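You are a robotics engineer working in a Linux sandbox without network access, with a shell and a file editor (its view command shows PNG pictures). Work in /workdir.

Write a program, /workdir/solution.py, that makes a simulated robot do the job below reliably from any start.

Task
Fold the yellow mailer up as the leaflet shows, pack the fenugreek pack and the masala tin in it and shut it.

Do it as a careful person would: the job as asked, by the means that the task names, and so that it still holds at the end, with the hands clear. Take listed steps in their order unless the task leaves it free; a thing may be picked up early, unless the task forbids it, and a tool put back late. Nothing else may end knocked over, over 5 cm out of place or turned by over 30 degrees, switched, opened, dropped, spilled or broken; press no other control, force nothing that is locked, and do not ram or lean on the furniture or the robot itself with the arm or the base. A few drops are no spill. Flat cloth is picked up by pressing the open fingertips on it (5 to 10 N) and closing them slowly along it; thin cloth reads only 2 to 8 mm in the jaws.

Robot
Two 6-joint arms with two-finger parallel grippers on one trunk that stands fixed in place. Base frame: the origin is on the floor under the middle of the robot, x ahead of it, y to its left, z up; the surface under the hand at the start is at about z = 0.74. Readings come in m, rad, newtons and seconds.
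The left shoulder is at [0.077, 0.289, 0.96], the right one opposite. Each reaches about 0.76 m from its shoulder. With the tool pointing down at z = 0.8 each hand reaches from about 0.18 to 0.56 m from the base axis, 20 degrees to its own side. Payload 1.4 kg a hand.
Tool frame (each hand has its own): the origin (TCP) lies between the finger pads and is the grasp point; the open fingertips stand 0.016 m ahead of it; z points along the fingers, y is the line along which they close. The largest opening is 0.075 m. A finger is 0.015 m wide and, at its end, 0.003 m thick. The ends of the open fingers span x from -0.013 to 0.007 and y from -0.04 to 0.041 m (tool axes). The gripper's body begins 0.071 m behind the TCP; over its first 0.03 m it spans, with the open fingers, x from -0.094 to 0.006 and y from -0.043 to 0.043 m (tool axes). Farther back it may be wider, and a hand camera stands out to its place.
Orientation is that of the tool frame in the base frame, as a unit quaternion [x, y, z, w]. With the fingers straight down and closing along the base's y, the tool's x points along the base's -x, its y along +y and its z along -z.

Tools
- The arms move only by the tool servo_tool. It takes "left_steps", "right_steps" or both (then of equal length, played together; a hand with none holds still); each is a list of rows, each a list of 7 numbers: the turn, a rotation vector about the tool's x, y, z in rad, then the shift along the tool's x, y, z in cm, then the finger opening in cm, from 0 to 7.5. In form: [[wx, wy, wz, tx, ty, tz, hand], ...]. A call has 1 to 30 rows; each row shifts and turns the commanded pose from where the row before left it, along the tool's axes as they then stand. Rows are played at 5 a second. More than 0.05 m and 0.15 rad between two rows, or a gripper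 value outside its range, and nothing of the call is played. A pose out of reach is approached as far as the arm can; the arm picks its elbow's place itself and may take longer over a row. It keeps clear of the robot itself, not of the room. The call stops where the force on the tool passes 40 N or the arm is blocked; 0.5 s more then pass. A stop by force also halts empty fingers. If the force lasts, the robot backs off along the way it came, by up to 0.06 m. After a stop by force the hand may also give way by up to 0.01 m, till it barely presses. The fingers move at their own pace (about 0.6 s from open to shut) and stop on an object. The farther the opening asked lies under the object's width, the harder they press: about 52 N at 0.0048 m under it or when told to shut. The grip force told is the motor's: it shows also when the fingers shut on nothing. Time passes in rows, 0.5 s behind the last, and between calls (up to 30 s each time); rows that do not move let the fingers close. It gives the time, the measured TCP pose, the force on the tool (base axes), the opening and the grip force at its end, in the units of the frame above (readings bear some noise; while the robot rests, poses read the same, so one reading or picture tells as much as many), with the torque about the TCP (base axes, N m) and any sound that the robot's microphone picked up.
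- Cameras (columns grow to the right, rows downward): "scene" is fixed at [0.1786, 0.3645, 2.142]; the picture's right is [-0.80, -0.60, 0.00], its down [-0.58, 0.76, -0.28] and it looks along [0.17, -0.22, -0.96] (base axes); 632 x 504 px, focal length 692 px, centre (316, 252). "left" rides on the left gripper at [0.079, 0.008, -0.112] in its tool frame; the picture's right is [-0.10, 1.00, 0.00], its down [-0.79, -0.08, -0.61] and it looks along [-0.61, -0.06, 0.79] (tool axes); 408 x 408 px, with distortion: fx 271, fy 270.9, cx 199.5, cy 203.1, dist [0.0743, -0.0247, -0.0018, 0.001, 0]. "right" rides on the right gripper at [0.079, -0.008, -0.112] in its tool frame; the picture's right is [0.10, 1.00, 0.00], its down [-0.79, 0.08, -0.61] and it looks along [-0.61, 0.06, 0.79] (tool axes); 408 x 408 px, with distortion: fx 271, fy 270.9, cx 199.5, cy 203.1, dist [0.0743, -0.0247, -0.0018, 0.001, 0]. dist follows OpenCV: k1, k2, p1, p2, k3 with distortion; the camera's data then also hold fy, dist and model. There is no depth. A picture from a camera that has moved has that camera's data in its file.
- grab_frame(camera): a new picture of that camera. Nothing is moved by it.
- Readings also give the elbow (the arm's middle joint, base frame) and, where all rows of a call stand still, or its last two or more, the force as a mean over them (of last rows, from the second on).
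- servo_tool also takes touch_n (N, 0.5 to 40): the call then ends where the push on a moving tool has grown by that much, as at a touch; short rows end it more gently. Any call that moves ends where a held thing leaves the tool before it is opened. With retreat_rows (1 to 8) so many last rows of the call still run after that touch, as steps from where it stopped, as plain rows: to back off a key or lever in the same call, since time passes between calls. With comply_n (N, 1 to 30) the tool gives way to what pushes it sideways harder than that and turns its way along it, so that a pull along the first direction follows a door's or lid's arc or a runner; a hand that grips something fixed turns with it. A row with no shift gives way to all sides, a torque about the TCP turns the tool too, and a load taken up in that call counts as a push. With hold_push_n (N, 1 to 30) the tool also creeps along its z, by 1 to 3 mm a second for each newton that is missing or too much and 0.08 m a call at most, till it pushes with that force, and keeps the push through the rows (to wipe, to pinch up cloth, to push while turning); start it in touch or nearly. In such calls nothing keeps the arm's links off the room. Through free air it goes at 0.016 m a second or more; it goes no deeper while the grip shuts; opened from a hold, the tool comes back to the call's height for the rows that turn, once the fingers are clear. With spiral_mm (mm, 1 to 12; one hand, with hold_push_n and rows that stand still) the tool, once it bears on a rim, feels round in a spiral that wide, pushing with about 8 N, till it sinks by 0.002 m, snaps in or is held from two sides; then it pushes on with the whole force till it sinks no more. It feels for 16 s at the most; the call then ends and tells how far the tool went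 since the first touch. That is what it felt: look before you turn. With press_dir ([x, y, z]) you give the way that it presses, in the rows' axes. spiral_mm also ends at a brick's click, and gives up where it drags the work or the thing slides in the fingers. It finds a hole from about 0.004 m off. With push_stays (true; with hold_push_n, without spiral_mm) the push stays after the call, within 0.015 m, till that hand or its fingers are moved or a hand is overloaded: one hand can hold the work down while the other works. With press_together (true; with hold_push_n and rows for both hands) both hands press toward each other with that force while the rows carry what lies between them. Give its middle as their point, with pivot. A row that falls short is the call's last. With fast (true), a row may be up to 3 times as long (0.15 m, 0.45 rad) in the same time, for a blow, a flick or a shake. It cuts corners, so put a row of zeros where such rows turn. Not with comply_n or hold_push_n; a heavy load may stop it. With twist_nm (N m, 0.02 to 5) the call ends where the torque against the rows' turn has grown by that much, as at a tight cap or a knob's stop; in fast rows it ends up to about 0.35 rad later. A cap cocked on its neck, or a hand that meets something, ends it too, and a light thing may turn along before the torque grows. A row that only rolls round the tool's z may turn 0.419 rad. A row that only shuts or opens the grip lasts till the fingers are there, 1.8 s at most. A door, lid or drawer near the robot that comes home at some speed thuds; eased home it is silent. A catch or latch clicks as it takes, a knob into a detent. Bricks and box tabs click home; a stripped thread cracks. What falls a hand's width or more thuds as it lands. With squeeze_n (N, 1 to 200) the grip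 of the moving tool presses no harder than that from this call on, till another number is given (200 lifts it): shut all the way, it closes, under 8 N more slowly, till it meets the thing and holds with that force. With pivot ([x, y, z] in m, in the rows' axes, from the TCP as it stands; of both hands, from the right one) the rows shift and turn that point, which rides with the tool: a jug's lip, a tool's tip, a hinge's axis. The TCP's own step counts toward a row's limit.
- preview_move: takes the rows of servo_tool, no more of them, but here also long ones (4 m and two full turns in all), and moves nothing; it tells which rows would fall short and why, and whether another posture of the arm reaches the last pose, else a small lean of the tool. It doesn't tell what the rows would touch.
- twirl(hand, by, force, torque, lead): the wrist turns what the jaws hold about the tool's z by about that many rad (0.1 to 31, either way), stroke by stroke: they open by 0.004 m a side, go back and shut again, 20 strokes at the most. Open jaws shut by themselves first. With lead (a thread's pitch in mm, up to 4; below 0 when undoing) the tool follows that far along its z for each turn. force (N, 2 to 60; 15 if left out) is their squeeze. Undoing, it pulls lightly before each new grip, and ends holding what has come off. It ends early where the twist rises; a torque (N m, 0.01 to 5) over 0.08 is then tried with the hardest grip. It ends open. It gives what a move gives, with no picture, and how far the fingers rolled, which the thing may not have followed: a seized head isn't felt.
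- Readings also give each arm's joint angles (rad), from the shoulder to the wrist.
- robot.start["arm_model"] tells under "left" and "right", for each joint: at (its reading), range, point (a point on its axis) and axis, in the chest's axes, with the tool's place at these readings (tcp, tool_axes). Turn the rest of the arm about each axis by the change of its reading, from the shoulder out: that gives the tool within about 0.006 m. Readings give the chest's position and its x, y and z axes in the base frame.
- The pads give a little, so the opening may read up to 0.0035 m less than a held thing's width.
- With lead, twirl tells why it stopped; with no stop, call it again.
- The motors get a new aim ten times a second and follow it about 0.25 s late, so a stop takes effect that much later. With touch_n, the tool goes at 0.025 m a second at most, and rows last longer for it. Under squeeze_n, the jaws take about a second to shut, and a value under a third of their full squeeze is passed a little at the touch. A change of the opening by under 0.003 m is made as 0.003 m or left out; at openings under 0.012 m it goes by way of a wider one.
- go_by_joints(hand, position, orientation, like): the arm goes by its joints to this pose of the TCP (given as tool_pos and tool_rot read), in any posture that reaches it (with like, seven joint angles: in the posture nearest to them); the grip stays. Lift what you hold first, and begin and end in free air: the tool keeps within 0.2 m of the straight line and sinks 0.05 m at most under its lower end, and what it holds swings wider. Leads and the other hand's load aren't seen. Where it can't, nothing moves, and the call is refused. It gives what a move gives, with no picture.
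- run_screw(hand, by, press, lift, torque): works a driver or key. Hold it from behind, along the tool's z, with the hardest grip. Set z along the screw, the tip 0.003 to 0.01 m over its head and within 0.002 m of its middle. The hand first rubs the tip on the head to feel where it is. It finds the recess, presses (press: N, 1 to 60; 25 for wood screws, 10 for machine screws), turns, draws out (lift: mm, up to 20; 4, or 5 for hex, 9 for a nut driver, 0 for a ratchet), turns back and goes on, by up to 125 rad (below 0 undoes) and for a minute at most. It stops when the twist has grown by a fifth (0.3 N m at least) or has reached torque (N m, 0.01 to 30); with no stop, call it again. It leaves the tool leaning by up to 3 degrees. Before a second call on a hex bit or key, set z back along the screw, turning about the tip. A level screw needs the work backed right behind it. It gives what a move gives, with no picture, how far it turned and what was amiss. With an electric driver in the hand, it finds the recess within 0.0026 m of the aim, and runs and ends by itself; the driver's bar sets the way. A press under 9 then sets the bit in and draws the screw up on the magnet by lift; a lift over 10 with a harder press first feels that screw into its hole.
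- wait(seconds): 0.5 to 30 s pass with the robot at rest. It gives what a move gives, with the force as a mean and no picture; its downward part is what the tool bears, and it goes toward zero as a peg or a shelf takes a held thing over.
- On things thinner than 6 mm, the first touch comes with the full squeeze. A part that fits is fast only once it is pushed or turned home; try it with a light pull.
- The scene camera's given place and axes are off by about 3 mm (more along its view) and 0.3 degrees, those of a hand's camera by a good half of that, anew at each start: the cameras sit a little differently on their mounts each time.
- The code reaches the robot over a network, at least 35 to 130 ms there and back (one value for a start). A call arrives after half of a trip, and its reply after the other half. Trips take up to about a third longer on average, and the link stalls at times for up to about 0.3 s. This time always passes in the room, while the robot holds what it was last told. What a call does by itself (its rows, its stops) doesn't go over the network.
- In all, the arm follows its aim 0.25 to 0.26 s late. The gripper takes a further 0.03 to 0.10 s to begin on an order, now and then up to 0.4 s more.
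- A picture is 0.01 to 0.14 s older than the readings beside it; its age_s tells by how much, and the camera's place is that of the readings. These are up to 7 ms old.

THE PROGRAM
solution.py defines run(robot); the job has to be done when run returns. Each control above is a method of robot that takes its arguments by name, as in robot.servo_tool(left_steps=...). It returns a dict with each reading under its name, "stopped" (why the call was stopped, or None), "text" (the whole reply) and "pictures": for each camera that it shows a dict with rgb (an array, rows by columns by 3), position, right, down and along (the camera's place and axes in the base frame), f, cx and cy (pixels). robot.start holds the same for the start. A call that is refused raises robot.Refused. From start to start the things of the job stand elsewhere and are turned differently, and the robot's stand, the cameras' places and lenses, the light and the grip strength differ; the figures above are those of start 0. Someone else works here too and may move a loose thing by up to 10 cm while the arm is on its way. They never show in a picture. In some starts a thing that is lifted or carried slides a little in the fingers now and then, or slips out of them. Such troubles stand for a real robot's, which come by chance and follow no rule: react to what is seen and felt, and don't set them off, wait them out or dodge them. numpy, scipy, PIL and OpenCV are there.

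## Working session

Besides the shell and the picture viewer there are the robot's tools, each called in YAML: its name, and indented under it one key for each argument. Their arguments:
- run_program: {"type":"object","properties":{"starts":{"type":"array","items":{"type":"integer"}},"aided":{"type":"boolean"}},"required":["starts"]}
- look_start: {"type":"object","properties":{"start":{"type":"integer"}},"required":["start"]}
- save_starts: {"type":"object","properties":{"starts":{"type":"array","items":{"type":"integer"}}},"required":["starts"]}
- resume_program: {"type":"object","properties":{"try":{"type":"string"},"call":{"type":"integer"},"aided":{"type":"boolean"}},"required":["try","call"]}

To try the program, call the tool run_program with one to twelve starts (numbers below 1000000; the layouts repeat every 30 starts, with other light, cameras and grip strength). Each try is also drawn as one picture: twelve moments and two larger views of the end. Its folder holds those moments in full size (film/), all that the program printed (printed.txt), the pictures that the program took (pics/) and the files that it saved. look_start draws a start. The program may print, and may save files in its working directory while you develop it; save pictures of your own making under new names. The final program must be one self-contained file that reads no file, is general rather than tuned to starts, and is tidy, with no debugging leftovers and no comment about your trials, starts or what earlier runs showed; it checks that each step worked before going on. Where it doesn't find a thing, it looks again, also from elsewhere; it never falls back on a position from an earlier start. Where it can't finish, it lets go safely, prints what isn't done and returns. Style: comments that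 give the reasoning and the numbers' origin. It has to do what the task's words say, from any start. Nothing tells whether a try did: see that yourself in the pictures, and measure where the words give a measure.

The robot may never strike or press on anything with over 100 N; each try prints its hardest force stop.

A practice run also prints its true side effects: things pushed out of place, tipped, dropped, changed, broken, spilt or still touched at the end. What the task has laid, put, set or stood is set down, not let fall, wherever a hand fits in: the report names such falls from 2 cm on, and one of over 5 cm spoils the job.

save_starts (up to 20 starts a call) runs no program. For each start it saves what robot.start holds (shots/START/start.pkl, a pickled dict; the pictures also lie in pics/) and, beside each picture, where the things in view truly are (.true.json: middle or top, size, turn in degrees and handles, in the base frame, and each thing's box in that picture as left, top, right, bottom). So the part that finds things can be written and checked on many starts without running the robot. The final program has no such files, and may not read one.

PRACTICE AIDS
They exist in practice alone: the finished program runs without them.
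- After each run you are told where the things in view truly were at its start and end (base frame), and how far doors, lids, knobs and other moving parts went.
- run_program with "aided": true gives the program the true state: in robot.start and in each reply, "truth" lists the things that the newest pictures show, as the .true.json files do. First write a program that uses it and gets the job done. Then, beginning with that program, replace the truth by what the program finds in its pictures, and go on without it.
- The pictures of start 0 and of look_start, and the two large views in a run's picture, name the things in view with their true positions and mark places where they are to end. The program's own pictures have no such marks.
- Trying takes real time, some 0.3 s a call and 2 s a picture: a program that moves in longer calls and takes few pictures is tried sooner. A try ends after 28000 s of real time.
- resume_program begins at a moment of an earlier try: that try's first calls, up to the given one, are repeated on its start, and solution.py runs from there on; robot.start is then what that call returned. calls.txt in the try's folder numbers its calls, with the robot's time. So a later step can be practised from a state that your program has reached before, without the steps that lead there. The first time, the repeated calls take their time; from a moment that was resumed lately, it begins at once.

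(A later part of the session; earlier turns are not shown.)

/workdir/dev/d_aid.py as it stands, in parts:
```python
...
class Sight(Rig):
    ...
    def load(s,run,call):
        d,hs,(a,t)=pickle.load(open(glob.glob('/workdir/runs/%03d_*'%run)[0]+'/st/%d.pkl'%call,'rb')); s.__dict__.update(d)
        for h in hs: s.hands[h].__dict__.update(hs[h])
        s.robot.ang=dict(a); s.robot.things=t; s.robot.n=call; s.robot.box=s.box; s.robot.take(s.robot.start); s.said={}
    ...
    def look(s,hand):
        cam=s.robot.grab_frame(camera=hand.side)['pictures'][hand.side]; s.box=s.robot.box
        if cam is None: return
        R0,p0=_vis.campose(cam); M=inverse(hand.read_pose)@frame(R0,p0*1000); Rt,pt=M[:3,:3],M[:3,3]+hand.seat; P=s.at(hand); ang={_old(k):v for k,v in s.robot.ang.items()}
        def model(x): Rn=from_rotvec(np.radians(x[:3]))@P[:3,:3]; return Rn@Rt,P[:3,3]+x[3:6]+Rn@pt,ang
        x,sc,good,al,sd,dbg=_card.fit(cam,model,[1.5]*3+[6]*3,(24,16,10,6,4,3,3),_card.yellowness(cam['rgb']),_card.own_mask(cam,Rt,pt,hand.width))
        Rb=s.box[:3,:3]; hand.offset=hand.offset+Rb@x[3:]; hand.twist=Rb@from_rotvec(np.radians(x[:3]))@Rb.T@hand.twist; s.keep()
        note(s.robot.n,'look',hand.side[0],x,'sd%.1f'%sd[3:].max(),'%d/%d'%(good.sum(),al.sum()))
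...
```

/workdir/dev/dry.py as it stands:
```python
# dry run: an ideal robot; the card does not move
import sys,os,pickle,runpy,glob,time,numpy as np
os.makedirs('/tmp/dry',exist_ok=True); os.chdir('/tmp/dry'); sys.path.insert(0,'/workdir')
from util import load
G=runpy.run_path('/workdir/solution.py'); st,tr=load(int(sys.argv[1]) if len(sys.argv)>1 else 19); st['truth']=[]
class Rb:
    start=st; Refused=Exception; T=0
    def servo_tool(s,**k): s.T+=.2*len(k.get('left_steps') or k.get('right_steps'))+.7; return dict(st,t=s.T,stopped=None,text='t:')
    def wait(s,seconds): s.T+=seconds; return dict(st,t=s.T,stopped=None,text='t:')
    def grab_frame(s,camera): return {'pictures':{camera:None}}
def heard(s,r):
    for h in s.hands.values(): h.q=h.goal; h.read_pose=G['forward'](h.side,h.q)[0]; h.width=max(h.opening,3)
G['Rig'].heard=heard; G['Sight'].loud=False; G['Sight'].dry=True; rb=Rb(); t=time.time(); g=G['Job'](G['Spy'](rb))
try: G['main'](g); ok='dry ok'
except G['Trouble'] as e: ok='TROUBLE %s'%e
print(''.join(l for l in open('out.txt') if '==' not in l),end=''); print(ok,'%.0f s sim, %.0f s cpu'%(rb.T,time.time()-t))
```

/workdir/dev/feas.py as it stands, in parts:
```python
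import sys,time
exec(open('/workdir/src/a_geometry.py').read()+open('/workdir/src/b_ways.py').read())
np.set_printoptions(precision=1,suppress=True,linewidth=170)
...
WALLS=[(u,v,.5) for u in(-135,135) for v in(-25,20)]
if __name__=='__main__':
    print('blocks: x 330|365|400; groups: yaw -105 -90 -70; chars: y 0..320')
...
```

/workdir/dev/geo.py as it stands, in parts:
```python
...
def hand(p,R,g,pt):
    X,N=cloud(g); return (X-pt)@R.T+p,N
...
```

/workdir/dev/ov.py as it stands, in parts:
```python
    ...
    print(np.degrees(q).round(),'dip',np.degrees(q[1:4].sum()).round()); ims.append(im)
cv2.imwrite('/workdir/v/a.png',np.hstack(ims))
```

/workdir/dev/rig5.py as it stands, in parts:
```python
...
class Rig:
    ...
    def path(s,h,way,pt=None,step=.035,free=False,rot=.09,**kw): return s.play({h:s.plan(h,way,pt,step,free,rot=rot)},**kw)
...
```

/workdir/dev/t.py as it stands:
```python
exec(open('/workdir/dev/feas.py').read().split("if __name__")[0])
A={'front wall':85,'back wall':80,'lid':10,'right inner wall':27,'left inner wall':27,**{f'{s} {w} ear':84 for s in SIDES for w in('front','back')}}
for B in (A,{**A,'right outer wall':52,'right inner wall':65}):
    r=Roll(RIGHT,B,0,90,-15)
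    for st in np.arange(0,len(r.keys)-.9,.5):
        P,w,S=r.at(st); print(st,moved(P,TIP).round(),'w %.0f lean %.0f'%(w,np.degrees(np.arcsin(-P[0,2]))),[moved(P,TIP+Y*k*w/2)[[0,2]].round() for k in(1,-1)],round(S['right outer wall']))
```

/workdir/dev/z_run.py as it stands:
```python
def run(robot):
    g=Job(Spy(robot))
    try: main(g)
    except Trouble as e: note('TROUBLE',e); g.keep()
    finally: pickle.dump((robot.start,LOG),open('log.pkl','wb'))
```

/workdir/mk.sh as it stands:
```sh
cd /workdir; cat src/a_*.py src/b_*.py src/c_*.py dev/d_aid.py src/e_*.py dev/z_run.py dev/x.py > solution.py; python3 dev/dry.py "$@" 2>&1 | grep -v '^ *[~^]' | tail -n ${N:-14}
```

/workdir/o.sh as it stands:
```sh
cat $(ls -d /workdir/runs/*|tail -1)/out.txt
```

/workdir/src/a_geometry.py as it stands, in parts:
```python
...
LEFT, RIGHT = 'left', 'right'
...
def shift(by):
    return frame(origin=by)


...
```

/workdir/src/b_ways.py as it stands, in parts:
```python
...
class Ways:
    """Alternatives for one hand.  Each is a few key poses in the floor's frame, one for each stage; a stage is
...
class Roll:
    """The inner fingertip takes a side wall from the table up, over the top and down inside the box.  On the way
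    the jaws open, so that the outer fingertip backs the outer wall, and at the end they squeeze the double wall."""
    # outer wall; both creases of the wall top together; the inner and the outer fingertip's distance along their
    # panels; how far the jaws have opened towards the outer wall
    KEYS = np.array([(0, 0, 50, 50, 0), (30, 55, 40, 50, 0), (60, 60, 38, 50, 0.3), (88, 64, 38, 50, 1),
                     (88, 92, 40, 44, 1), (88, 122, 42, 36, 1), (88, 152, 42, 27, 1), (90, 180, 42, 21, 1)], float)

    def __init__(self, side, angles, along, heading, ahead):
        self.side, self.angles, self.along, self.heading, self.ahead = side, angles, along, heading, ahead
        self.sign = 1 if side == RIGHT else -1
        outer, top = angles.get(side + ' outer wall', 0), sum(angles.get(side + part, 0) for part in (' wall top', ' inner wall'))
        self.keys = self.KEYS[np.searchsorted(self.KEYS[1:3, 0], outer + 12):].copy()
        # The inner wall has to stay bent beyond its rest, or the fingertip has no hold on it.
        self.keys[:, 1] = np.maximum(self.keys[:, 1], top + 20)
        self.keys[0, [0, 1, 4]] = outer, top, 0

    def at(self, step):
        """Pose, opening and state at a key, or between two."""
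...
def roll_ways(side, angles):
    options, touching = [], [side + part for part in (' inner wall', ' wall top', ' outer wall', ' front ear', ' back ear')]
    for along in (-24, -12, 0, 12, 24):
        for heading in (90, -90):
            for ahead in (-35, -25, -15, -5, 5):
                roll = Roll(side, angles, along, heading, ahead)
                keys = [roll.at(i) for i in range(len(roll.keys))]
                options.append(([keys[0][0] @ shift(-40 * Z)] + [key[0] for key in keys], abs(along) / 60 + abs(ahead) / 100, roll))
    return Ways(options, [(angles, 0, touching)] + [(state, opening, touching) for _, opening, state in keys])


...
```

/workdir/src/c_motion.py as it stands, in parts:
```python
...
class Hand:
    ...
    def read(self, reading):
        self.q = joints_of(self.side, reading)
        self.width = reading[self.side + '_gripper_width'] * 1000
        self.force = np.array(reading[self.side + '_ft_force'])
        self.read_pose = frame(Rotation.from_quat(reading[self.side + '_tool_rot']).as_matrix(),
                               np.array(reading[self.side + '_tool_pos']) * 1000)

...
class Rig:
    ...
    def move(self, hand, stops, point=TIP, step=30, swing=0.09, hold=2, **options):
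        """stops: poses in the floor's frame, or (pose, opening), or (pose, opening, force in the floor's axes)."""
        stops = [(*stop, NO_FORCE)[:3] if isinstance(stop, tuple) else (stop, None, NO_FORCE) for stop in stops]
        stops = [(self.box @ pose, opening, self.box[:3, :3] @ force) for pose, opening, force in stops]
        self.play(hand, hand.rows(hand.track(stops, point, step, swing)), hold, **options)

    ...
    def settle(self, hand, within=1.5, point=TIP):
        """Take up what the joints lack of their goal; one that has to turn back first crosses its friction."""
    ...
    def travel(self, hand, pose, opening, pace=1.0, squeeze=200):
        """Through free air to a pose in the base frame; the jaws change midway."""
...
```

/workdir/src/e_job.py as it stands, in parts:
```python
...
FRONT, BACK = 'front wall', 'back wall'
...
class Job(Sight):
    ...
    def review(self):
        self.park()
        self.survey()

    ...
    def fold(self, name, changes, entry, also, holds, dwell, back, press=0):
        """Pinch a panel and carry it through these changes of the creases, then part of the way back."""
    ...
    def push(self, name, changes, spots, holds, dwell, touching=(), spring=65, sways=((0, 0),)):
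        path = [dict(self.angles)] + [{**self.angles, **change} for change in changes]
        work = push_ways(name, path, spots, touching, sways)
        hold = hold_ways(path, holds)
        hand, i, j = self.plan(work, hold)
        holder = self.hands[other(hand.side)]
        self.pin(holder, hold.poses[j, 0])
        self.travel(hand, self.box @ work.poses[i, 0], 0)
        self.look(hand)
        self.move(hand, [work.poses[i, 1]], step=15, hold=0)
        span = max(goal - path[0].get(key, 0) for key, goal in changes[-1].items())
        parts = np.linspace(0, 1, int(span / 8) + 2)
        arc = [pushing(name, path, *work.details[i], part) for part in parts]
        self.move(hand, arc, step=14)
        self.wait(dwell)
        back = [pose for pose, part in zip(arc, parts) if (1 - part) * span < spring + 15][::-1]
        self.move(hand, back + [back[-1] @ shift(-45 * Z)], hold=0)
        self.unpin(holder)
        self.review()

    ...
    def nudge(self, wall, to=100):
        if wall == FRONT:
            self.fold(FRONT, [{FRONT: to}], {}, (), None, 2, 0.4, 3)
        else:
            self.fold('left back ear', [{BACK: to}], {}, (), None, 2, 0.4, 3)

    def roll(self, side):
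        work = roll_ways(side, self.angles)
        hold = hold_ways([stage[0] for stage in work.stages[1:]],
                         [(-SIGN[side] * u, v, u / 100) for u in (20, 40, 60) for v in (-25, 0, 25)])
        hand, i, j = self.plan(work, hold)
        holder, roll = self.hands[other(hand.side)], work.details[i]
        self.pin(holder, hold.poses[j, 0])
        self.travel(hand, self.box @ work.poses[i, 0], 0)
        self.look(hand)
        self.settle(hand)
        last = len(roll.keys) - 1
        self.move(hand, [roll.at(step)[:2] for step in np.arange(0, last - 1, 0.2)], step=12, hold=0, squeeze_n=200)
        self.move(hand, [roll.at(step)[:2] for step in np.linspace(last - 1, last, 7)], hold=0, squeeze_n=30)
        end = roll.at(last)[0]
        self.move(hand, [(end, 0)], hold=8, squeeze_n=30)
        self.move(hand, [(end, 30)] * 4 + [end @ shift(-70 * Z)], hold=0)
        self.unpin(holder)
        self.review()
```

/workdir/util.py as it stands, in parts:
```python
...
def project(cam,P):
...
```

resume_program:
  try: "058_start19"
  call: 346
  aided: true

```text
start 19: the program ran to its end; ended at 977 s after 39 calls; force stops 0; side effects: none; picture: runs/062_start19/film.png
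truly, at the start (base frame, m): yellow mailer middle [0.354, 0.083, 0.741], turned -92.0 degrees; fenugreek pack middle [0.507, -0.314, 0.758], turned -88.0 degrees; yellow mailer inside top [0.358, 0.083, 0.743], turned -92.0 degrees; masala tin middle [0.413, -0.318, 0.758], turned -88.0 degrees; yellow mailer front wall middle [0.261, 0.086, 0.741], turned to 0.0 degrees (shut 90.0, open 0.0); yellow mailer right front ear middle [0.258, -0.042, 0.741], turned to -0.0 degrees (shut 90.0, open 0.0); yellow mailer right outer wall middle [0.35, -0.052, 0.741], turned to 0.0 degrees (shut 90.0, open 0.0); yellow mailer left front ear middle [0.266, 0.213, 0.741], turned to -0.0 degrees (shut 90.0, open 0.0); yellow mailer right inner wall middle [0.348, -0.121, 0.741], turned to 0.0 degrees (shut 90.0, open 0.0); yellow mailer right wall top middle [0.349, -0.087, 0.741], turned to 0.0 degrees (shut 90.0, open 0.0); yellow mailer left outer wall middle [0.358, 0.218, 0.741], turned to 0.0 degrees (shut 90.0, open 0.0); yellow mailer back wall middle [0.447, 0.08, 0.741], turned to -0.0 degrees (shut 90.0, open 0.0); bamboo board middle [0.46, -0.316, 0.744], turned -88.0 degrees; yellow mailer right back ear middle [0.442, -0.047, 0.741], turned to 0.0 degrees (shut 90.0, open 0.0); yellow mailer left wall top middle [0.359, 0.253, 0.741], turned to 0.0 degrees (shut 90.0, open 0.0); yellow mailer left back ear middle [0.45, 0.208, 0.741], turned to 0.0 degrees (shut 90.0, open 0.0)
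truly, at the end (base frame, m): yellow mailer middle [0.401, 0.075, 0.741], turned -100.0 degrees; fenugreek pack middle [0.507, -0.314, 0.758], turned -88.0 degrees; yellow mailer inside top [0.405, 0.075, 0.743], turned -100.0 degrees; masala tin middle [0.413, -0.318, 0.758], turned -88.0 degrees; yellow mailer left inner wall middle [0.434, 0.273, 0.756], turned to 26.7 degrees (shut 90.0, open 0.0); bamboo board middle [0.46, -0.316, 0.744], turned -88.0 degrees; yellow mailer left front ear middle [0.379, 0.185, 0.776], turned to 80.5 degrees (shut 90.0, open 0.0); yellow mailer left wall top middle [0.429, 0.243, 0.742], turned to 0.2 degrees (shut 90.0, open 0.0); yellow mailer left outer wall middle [0.423, 0.209, 0.742], turned to 0.1 degrees (shut 90.0, open 0.0); yellow mailer left lid wing middle [0.502, 0.175, 0.863], turned to 6.3 degrees (shut 90.0, open 0.0); yellow mailer left back ear middle [0.46, 0.169, 0.778], turned to 85.1 degrees (shut 90.0, open 0.0); yellow mailer front wall middle [0.334, 0.087, 0.772], turned to 79.8 degrees (shut 90.0, open 0.0); yellow mailer right wall top middle [0.377, -0.065, 0.795], turned to 1.5 degrees (shut 90.0, open 0.0); yellow t-shirt middle [0.583, -0.541, 0.772], its own corners (two of the hem, then the upper outer ends) [[0.504, -0.545, 0.741], [0.576, -0.537, 0.741], [0.632, -0.639, 0.741], [0.528, -0.464, 0.741]], the middle of its top edge [0.667, -0.564, 0.745], 21% lying open; yellow mailer right inner wall middle [0.379, -0.052, 0.825], turned to 65.2 degrees (shut 90.0, open 0.0); yellow mailer right lid wing middle [0.466, -0.053, 0.863], turned to -0.4 degrees (shut 90.0, open 0.0)
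truly, parts that move: yellow mailer front wall turns from 90 (shut) to 0 (open) degrees: 0 at the start, 0 to 80.2 on the way, 79.8 at the end; yellow mailer right front ear turns from 90 (shut) to 0 (open) degrees: -0 at the start, -0 to 121.9 on the way, 79.8 at the end; yellow mailer right outer wall turns from 90 (shut) to 0 (open) degrees: 0 at the start, 0 to 94.5 on the way, 53.6 at the end; yellow mailer left front ear turns from 90 (shut) to 0 (open) degrees: -0 at the start, -0 to 80.6 on the way, 80.5 at the end; yellow mailer right inner wall turns from 90 (shut) to 0 (open) degrees: 0 at the start, 0 to 98.2 on the way, 65.2 at the end; yellow mailer right wall top turns from 90 (shut) to 0 (open) degrees: 0 at the start, 0 to 7.3 on the way, 1.5 at the end; yellow mailer left outer wall turns from 90 (shut) to 0 (open) degrees: 0 at the start, 0 to 0.1 on the way, 0.1 at the end; yellow mailer back wall turns from 90 (shut) to 0 (open) degrees: -0 at the start, -0 to 80.3 on the way, 74.8 at the end
```

```bash
cd /workdir; sh o.sh
```

```text
349 == t=935 [401.  75. -99.] B(0 3 2) FW=80 LFE=80 RFE=80 RIW=65 ROW=52 LIW=27 BW=71 LBE=85 LLW=6 RBE=86 L=10
plan 0.86 right room 14 [-20 -25 1 h-87 l-15,-10] [131 0 91 h-109 l42,-25]
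351 look l [-0.2 -0.   0.7  0.1 -0.2  0.1] sd1.1 94/119
352 l -20 -30 2 F 0 0 3 w0 
353 l -22 -30 -0 F 1 0 19 w0 
355 look r [-0.5  0.1  0.6  2.8 -1.4  2. ] sd2.3 111/195
357 r 105 -2 89 F 3 -3 2 w20 RFE=84 RIW=79 RWT=3 ROW=66
359 r 67 6 87 F 3 -3 4 w47 RFE=87 RIW=98 RWT=6 ROW=80 RBE=100
361 r 65 7 87 F 1 -2 6 w50 ROW=82 RBE=104
363 r 59 7 85 F 2 -4 6 w50 ROW=86 BW=74 RBE=112
365 r 54 8 79 F 2 -3 6 w43 RFE=92 ROW=91 BW=76 RBE=121
367 r 52 10 73 F 3 -5 10 w35 RFE=101 RBE=123 L=7
369 r 51 12 70 F 3 -4 10 w29 RFE=108 ROW=93 BW=79 RBE=126
371 r 50 15 67 F 1 -4 11 w21 L=6
373 r 51 16 64 F 2 -4 12 w13 RFE=119 RIW=96 RBE=128
375 r 53 16 63 F 3 -3 13 w9 
377 r 56 17 61 F 3 -3 12 w0 RFE=122 L=4
378 r 43 17 65 F -0 -3 11 w30 RFE=110 RBE=124
380 r 89 -22 91 F -1 1 -0 w30 RFE=81 RIW=89 RWT=4 ROW=58 BW=75 RBE=83 L=7
382 l -19 -30 18 F -0 1 -2 w0 RIW=87 ROW=57
385 == t=977 [ 401.   75. -100.] RFE=80 RIW=65 RWT=2 ROW=54
```

```bash
cd /workdir; python3 - <<'E'
p='src/b_ways.py'; s=open(p).read()
s=s.replace("(30, 55, 40, 50, 0), (60, 60, 38, 50, 0.3), (88, 64, 38, 50, 1),","(30, 55, 40, 36, 0.6), (60, 60, 38, 40, 1), (88, 64, 38, 48, 1),")
s=s.replace("self.keys[0, [0, 1, 4]] = outer, top, 0","self.keys[0, :2] = outer, top")
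s=s.replace("return Ways(options, [(angles, 0, touching)] + [(state","return Ways(options, [(angles, keys[0][1], touching)] + [(state")
open(p,'w').write(s)
p='src/e_job.py'; s=open(p).read()
s=s.replace("""        self.travel(hand, self.box @ work.poses[i, 0], 0)
        self.look(hand)
        self.settle(hand)
""","""        self.travel(hand, self.box @ work.poses[i, 0], roll.at(0)[1])
        self.look(hand)
        self.settle(hand)
""")
open(p,'w').write(s)
E
python3 dev/t.py | awk 'NR<8 || (NR>15&&NR<20)'; N=30 sh mk.sh
```

```text
0.0 [222.   0.  15.] w 0 lean 46 [array([222.,  15.]), array([222.,  15.])] 0
0.5 [206.  -0.  46.] w 21 lean 46 [array([213.,  38.]), array([199.,  54.])] 15
1.0 [184.  -0.  60.] w 40 lean 46 [array([198.,  45.]), array([171.,  75.])] 30
1.5 [164.  -0.  70.] w 51 lean 46 [array([181.,  51.]), array([147.,  89.])] 45
2.0 [141.  -0.  73.] w 61 lean 46 [array([161.,  50.]), array([121.,  95.])] 60
2.5 [115.  -0.  74.] w 57 lean 46 [array([134.,  53.]), array([96., 96.])] 74
3.0 [90. -0. 70.] w 54 lean 46 [array([108.,  50.]), array([72., 90.])] 88
0.0 [151.  -0.  69.] w 60 lean 46 [array([171.,  47.]), array([131.,  91.])] 52
0.5 [114.  -0.  70.] w 54 lean 46 [array([132.,  50.]), array([96., 90.])] 70
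1.0 [87. -0. 63.] w 48 lean 34 [array([106.,  49.]), array([67., 77.])] 88
1.5 [86. -0. 61.] w 49 lean 33 [array([106.,  47.]), array([65., 74.])] 88
plan 0.83 right room 18 [-20 -25 1 h-87 l-15,-10] [148 -12 68 h-101 l46,-15]
352 l -20 -25 2 F -0 -0 -2 w3 RIW=65 ROW=52
dry ok 38 s sim, 2 s cpu
```

resume_program:
  try: "058_start19"
  call: 346
  aided: true

```text
start 19: the program ran to its end; ended at 970 s after 34 calls; force stops 0; side effects: spice mailer is still touched; spice mailer right inner is still touched; picture: runs/063_start19/film.png
truly, at the start (base frame, m): yellow mailer middle [0.354, 0.083, 0.741], turned -92.0 degrees; fenugreek pack middle [0.507, -0.314, 0.758], turned -88.0 degrees; yellow mailer inside top [0.358, 0.083, 0.743], turned -92.0 degrees; masala tin middle [0.413, -0.318, 0.758], turned -88.0 degrees; yellow mailer front wall middle [0.261, 0.086, 0.741], turned to 0.0 degrees (shut 90.0, open 0.0); yellow mailer right front ear middle [0.258, -0.042, 0.741], turned to -0.0 degrees (shut 90.0, open 0.0); yellow mailer right outer wall middle [0.35, -0.052, 0.741], turned to 0.0 degrees (shut 90.0, open 0.0); yellow mailer left front ear middle [0.266, 0.213, 0.741], turned to -0.0 degrees (shut 90.0, open 0.0); yellow mailer right inner wall middle [0.348, -0.121, 0.741], turned to 0.0 degrees (shut 90.0, open 0.0); yellow mailer right wall top middle [0.349, -0.087, 0.741], turned to 0.0 degrees (shut 90.0, open 0.0); yellow mailer left outer wall middle [0.358, 0.218, 0.741], turned to 0.0 degrees (shut 90.0, open 0.0); yellow mailer back wall middle [0.447, 0.08, 0.741], turned to -0.0 degrees (shut 90.0, open 0.0); bamboo board middle [0.46, -0.316, 0.744], turned -88.0 degrees; yellow mailer right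 back ear middle [0.442, -0.047, 0.741], turned to 0.0 degrees (shut 90.0, open 0.0); yellow mailer left wall top middle [0.359, 0.253, 0.741], turned to 0.0 degrees (shut 90.0, open 0.0); yellow mailer left back ear middle [0.45, 0.208, 0.741], turned to 0.0 degrees (shut 90.0, open 0.0)
truly, at the end (base frame, m): yellow mailer middle [0.401, 0.075, 0.741], turned -99.0 degrees; fenugreek pack middle [0.507, -0.314, 0.758], turned -88.0 degrees; yellow mailer inside top [0.405, 0.074, 0.743], turned -99.0 degrees; masala tin middle [0.413, -0.318, 0.758], turned -88.0 degrees; yellow mailer right inner wall middle [0.386, -0.014, 0.816], turned to 82.6 degrees (shut 90.0, open 0.0); yellow mailer front wall middle [0.335, 0.086, 0.772], turned to 79.8 degrees (shut 90.0, open 0.0); yellow mailer right wall top middle [0.381, -0.043, 0.806], turned to 9.1 degrees (shut 90.0, open 0.0); yellow mailer right front ear middle [0.345, -0.019, 0.776], turned to 86.0 degrees (shut 90.0, open 0.0); yellow mailer right outer wall middle [0.382, -0.035, 0.772], turned to 75.2 degrees (shut 90.0, open 0.0); yellow mailer left front ear middle [0.378, 0.184, 0.776], turned to 80.5 degrees (shut 90.0, open 0.0); yellow mailer right back ear middle [0.426, -0.033, 0.778], turned to 85.9 degrees (shut 90.0, open 0.0); yellow mailer back wall middle [0.469, 0.063, 0.772], turned to 75.0 degrees (shut 90.0, open 0.0); yellow mailer left back ear middle [0.46, 0.169, 0.778], turned to 85.1 degrees (shut 90.0, open 0.0); yellow mailer right lid wing middle [0.464, -0.053, 0.863], turned to -0.4 degrees (shut 90.0, open 0.0); yellow mailer left outer wall middle [0.423, 0.208, 0.742], turned to 0.1 degrees (shut 90.0, open 0.0); yellow mailer lid middle [0.483, 0.061, 0.862], turned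 to 9.6 degrees (shut 90.0, open 0.0)
truly, parts that move: yellow mailer front wall turns from 90 (shut) to 0 (open) degrees: 0 at the start, 0 to 80.2 on the way, 79.8 at the end; yellow mailer right front ear turns from 90 (shut) to 0 (open) degrees: -0 at the start, -0 to 94.8 on the way, 86 at the end; yellow mailer right outer wall turns from 90 (shut) to 0 (open) degrees: 0 at the start, 0 to 91.1 on the way, 75.2 at the end; yellow mailer left front ear turns from 90 (shut) to 0 (open) degrees: -0 at the start, -0 to 80.6 on the way, 80.5 at the end; yellow mailer right inner wall turns from 90 (shut) to 0 (open) degrees: 0 at the start, 0 to 114 on the way, 82.6 at the end; yellow mailer right wall top turns from 90 (shut) to 0 (open) degrees: 0 at the start, 0 to 18.6 on the way, 9.1 at the end; yellow mailer left outer wall turns from 90 (shut) to 0 (open) degrees: 0 at the start, 0 to 0.1 on the way, 0.1 at the end; yellow mailer back wall turns from 90 (shut) to 0 (open) degrees: -0 at the start, -0 to 75 on the way, 75 at the end
```

```bash
cd /workdir; sh o.sh
```

```text
349 == t=935 [401.  75. -99.] B(0 3 2) FW=80 LFE=80 RFE=80 RIW=65 ROW=52 LIW=27 BW=71 LBE=85 LLW=6 RBE=86 L=10
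plan 0.84 right room 14 [-20 -25 1 h-87 l-15,-10] [151 0 69 h-109 l42,-25]
351 look l [-0.3  0.1  0.7  0.6 -0.3  0.4] sd1.1 92/122
352 l -20 -29 2 F 0 0 3 w0 
353 l -22 -30 -0 F 2 1 20 w0 
355 look r [-0.5 -0.1  0.9  3.9  0.8  2.8] sd1.9 94/165
357 r 122 -4 69 F 3 -3 2 w56 RFE=84 RIW=74 RWT=2 ROW=67
359 r 87 2 63 F 2 -0 -2 w47 RFE=90 RIW=86 RWT=4 ROW=90 RBE=91
361 r 87 2 62 F 5 -2 1 w50 
363 r 85 2 60 F 4 -3 2 w50 RIW=90
365 r 87 4 51 F 4 -2 2 w43 RFE=95 RIW=107 RWT=7 RBE=92
367 r 89 4 50 F 8 -5 9 w37 RFE=91 RIW=112 RWT=10 RBE=91
369 r 90 4 49 F 10 -5 11 w35 RFE=90 RWT=14
371 r 90 4 50 F 10 -6 12 w34 RFE=93
373 r 90 4 52 F 8 -6 15 w33 RWT=17 BW=73
375 r 90 4 51 F 9 -5 16 w32 
377 r 92 4 51 F 5 -5 15 w31 RFE=90 RIW=114 RWT=18
378 r 92 5 51 F 5 -4 14 w31 BW=75
380 !! ['stopped in row 4 (right hand): the held thing left the tool; the commanded pose is now the measured one']
380 r 99 -22 87 F 0 -0 0 w30 RFE=86 RIW=83 RWT=9 ROW=75 RBE=86
TROUBLE the right arm was stopped: stopped in row 4 (right hand): the held thing left the tool; the commanded pose is now the measured one
```

```bash
cd /workdir; python3 - <<'E'
p='src/e_job.py'; s=open(p).read()
s=s.replace("self.fold('left back ear', [{BACK: to}], {}, (), None, 2, 0.4, 3)","self.fold('flap', [{BACK: 95, 'lid': self.angles.get('lid', 0) + 20, 'flap': 10}], {}, (), None, 8, 0.2, 3)")
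s=s.replace("self.move(hand, [(end, 30)] * 4 + [end @ shift(-70 * Z)], hold=0)","self.move(hand, [(end, hand.width + 20)] * 4 + [end @ shift(-70 * Z)], hold=0, squeeze_n=200)")
open(p,'w').write(s)
E
cat > dev/x.py <<'E'
def expect(g,**k):
    if getattr(g,'dry',0): g.angles.update({a.replace('_',' '):v for a,v in k.items()}); g.robot.ang.update(g.angles)
def main(g):
    g.load(58,346); g.loud=False; g.fine=0
    g.review(); expect(g,right_outer_wall=52,right_inner_wall=65)
    g.nudge(BACK); expect(g,back_wall=81,lid=15)
    g.loud=True; g.fine=4; g.snap='w'
    g.roll(RIGHT)
E
N=30 sh mk.sh
```

```text
plan 2.00 right room 20 [65 106 209 h-15 l60,4]
352 r 65 106 209 F 0 0 -1 w44 RIW=65 ROW=52
drag [ 398.   76. -101.] [360.  80. -70.]
362 r 77 -68 40 F 0 0 -1 w44 BW=81 L=15
drag [360.  80. -70.] [360.  80. -60.]
plan -0.25 right room 8 [-60 0 1 h180 l-15,-10] [149 0 69 h-117 l37,-35]
dry ok 107 s sim, 7 s cpu
```

```bash
cd /workdir; cat runs/057_start19/out.txt | cut -c1-150 | tail -22; grep -ho " [A-Z]*=-[0-9]*" runs/*/out.txt | sort -t= -k2 -n | uniq -c | head -12; python3 - <<'E'
import pickle,numpy as np
for s in range(0,30,1):
    st=pickle.load(open(f'/workdir/shots/{s}/start.pkl','rb')); c=st['pictures']['scene']
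    print(s,np.round(c['position'],2),np.round(c['along'],2),round(c['f']),c['rgb'].shape[:2],end=' | ' if s%2==0 else '\n')
E
```

```text
192 l 61 -69 42 F 0 -0 0 w40 B(4 4 -1)
193 l 64 -79 82 F 0 0 -1 w40 B(4 4 -1)
194 == t=464 [365.  38. -71.] B(4 4 -1)
plan 1.17 left room 11 [40 -35 2 h0 l-0,5] [-123 180 13 h-99 l-34,15]
197 look r [-0.2 -0.5 -0.9  1.9 -2.1 -2.4] sd1.8 36/54
198 r 35 -38 3 F -1 1 1 w0 
199 r 35 -38 1 F -3 3 21 w0 
201 look l [ 0.2  0.3 -0.9 -1.4  8.9  3.4] sd0.8 134/154
202 l -131 179 16 F -2 6 2 w43 
203 l -110 180 27 F 0 4 -2 w2 LLW=54
204 l -116 171 53 F 2 5 -4 w2 tilt1 BW=13 LLW=47 L=2
205 l -121 154 86 F 2 6 -3 w2 B(-1 -3 2) tilt7 LOW=2 ROW=2 BW=19 LLW=38 L=4
206 l -130 128 102 F 0 5 -2 w2 B(-4 -8 4) tilt8 BW=31 LLW=29
207 l -134 105 99 F -1 5 -4 w2 B(-5 -10 6) BW=54 LLW=21 L=0
208 l -134 99 98 F -8 7 7 w2 B(-5 -10 6) LLW=14 L=10
209 l -130 98 92 F -7 7 13 w2 B(-2 -11 5) BW=45 LLW=10 L=27
211 l -130 95 99 F -1 5 0 w2 B(-2 -12 5) BW=54 L=14
212 l -134 96 99 F -0 4 -4 w2 B(-3 -15 6) LLW=13 L=5
213 l -133 108 97 F -3 -2 -2 w2 B(-2 -14 6) tilt2 BW=45 LLW=23 L=1
214 !! ['stopped in row 1 (right hand): the force on the tool passed its limit at 40 N (the readings are from after the stop); the commanded pose is n
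214 l -130 101 99 F 0 -0 0 w40 B(-1 -16 6) tilt1 BW=33 LLW=34 L=12
TROUBLE the left arm was stopped: stopped in row 1 (right hand): the force on the tool passed its limit at 40 N (the readings are from after the stop)
      1  RLW=-12
      1  LLW=-11
      1  LFE=-10
      1  RFE=-10
      1  RIW=-9
      1  LBE=-8
      1  LFE=-8
      1  RBE=-8
      1  RFE=-7
      2  TF=-6
      1  LLW=-5
      1  RBE=-5
0 [0.18 0.36 2.14] [ 0.17 -0.22 -0.96] 692 (504, 632) | 1 [ 0.22 -0.37  1.81] [ 0.16  0.42 -0.89] 632 (504, 632)
2 [0.07 1.34 2.01] [ 0.2  -0.7  -0.68] 692 (504, 632) | 3 [ 0.35 -0.43  1.78] [ 0.09  0.39 -0.91] 622 (504, 632)
4 [ 0.2  -0.02  1.85] [ 0.28 -0.04 -0.96] 465 (504, 632) | 5 [ 0.38 -0.27  1.83] [ 0.04  0.18 -0.98] 503 (504, 632)
6 [0.22 0.1  1.88] [ 0.15 -0.1  -0.98] 520 (504, 632) | 7 [0.39 0.33 1.73] [ 0.08 -0.3  -0.95] 530 (504, 632)
8 [0.21 0.33 1.84] [ 0.2  -0.18 -0.96] 589 (504, 632) | 9 [ 0.27 -0.36  1.79] [ 0.1   0.32 -0.94] 683 (504, 632)
10 [0.31 0.01 1.88] [ 0.11  0.08 -0.99] 427 (504, 632) | 11 [0.28 0.18 1.85] [ 0.17 -0.17 -0.97] 484 (504, 632)
12 [ 0.33 -0.12  1.9 ] [ 0.12  0.2  -0.97] 407 (504, 632) | 13 [ 0.15 -0.03  1.86] [ 0.19  0.01 -0.98] 558 (504, 632)
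14 [ 0.17 -0.37  1.7 ] [ 0.27  0.52 -0.81] 692 (504, 632) | 15 [ 0.26 -0.33  1.83] [ 0.17  0.39 -0.91] 567 (504, 632)
16 [0.23 0.13 1.86] [ 0.17 -0.15 -0.97] 493 (504, 632) | 17 [0.51 0.73 1.61] [ 0.03 -0.58 -0.81] 488 (504, 632)
18 [ 0.18 -0.08  1.78] [ 0.26  0.17 -0.95] 517 (504, 632) | 19 [0.26 0.26 1.71] [ 0.16 -0.32 -0.93] 470 (504, 632)
20 [ 0.24 -0.25  1.79] [ 0.15  0.2  -0.97] 450 (504, 632) | 21 [0.31 0.3  1.82] [ 0.21 -0.18 -0.96] 616 (504, 632)
22 [0.3  0.35 1.77] [ 0.12 -0.28 -0.95] 526 (504, 632) | 23 [0.16 0.37 2.13] [ 0.2  -0.22 -0.96] 692 (504, 632)
24 [0.23 0.26 1.79] [ 0.2  -0.25 -0.95] 558 (504, 632) | 25 [0.25 0.21 1.79] [ 0.11 -0.16 -0.98] 499 (504, 632)
26 [0.11 1.43 1.74] [ 0.22 -0.81 -0.54] 692 (504, 632) | 27 [-0.03  1.29  1.9 ] [ 0.27 -0.73 -0.63] 692 (504, 632)
28 [0.18 0.19 1.83] [ 0.21 -0.17 -0.96] 440 (504, 632) | 29 [0.   0.65 1.47] [ 0.39 -0.56 -0.73] 542 (504, 632)
```

```bash
cd /workdir; cat util.py | head -30; cat > dev/top.py <<'E'
import sys; sys.path.insert(0,'/workdir')
from util import *
import cv2,numpy as np
def top(cam,k=5):
    X,Y=np.meshgrid(np.arange(900,50,-k),np.arange(800,-700,-k),indexing='ij'); q=project(cam,np.stack([X,Y,X*0+740],-1).reshape(-1,3)/1000).reshape(*X.shape,2).astype(np.float32)
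    return cv2.remap(cam['rgb'],q[...,0],q[...,1],cv2.INTER_AREA)
if __name__=='__main__':
    ims=[]
    for s in range(30):
        st,tr=load(s); im=top(st['pictures']['scene'])[...,::-1].copy(); cv2.putText(im,str(s),(3,14),0,.5,(0,0,255),2); ims.append(im)
    cv2.imwrite('/workdir/v/a.png',np.vstack([np.hstack(ims[i:i+5]) for i in range(0,30,5)]))
E
python3 dev/top.py
```

```text
import json,pickle,cv2,numpy as np
def load(s):
    st=pickle.load(open(f'/workdir/shots/{s}/start.pkl','rb'))
    tr={}
    for c in ['left','right','scene']:
        for t in json.load(open(f'/workdir/shots/{s}/pics/000_{c}.true.json'))['things']: tr[t['name']]=t
    return st,tr
def project(cam,P):
    P=np.asarray(P,float); d=P-np.array(cam['position'])
    x=d@np.array(cam['right']); y=d@np.array(cam['down']); z=d@np.array(cam['along'])
    x=x/z;y=y/z
    if cam.get('dist') is not None:
        k1,k2,p1,p2,k3=cam['dist']; r2=x*x+y*y
        g=1+k1*r2+k2*r2*r2+k3*r2**3
        x,y=x*g+2*p1*x*y+p2*(r2+2*x*x), y*g+p1*(r2+2*y*y)+2*p2*x*y
    return np.stack([cam['f']*x+cam['cx'],cam.get('fy',cam['f'])*y+cam['cy']],-1)
def boxframe(tr):
    a=np.array(tr['yellow mailer left inner wall']['pivot'])-np.array(tr['yellow mailer right inner wall']['pivot']) if 'yellow mailer left inner wall' in tr and 'yellow mailer right inner wall' in tr else None
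    yaw=np.radians(tr['yellow mailer']['yaw']) if a is None else np.arctan2(-a[1],-a[0])
    c=np.array(tr['yellow mailer']['centre'])
    return c,yaw
def rectify(cam,c,yaw,z,xr=(-.27,.27),yr=(-.16,.34),res=0.0005,rgb=None):
    u=np.arange(xr[0],xr[1],res); v=np.arange(yr[1],yr[0],-res)
    U,V=np.meshgrid(u,v)
    P=np.stack([c[0]+U*np.cos(yaw)-V*np.sin(yaw),c[1]+U*np.sin(yaw)+V*np.cos(yaw),U*0+z],-1)
    q=project(cam,P).astype(np.float32)
    return cv2.remap(cam['rgb'] if rgb is None else rgb,q[...,0],q[...,1],cv2.INTER_CUBIC)
```

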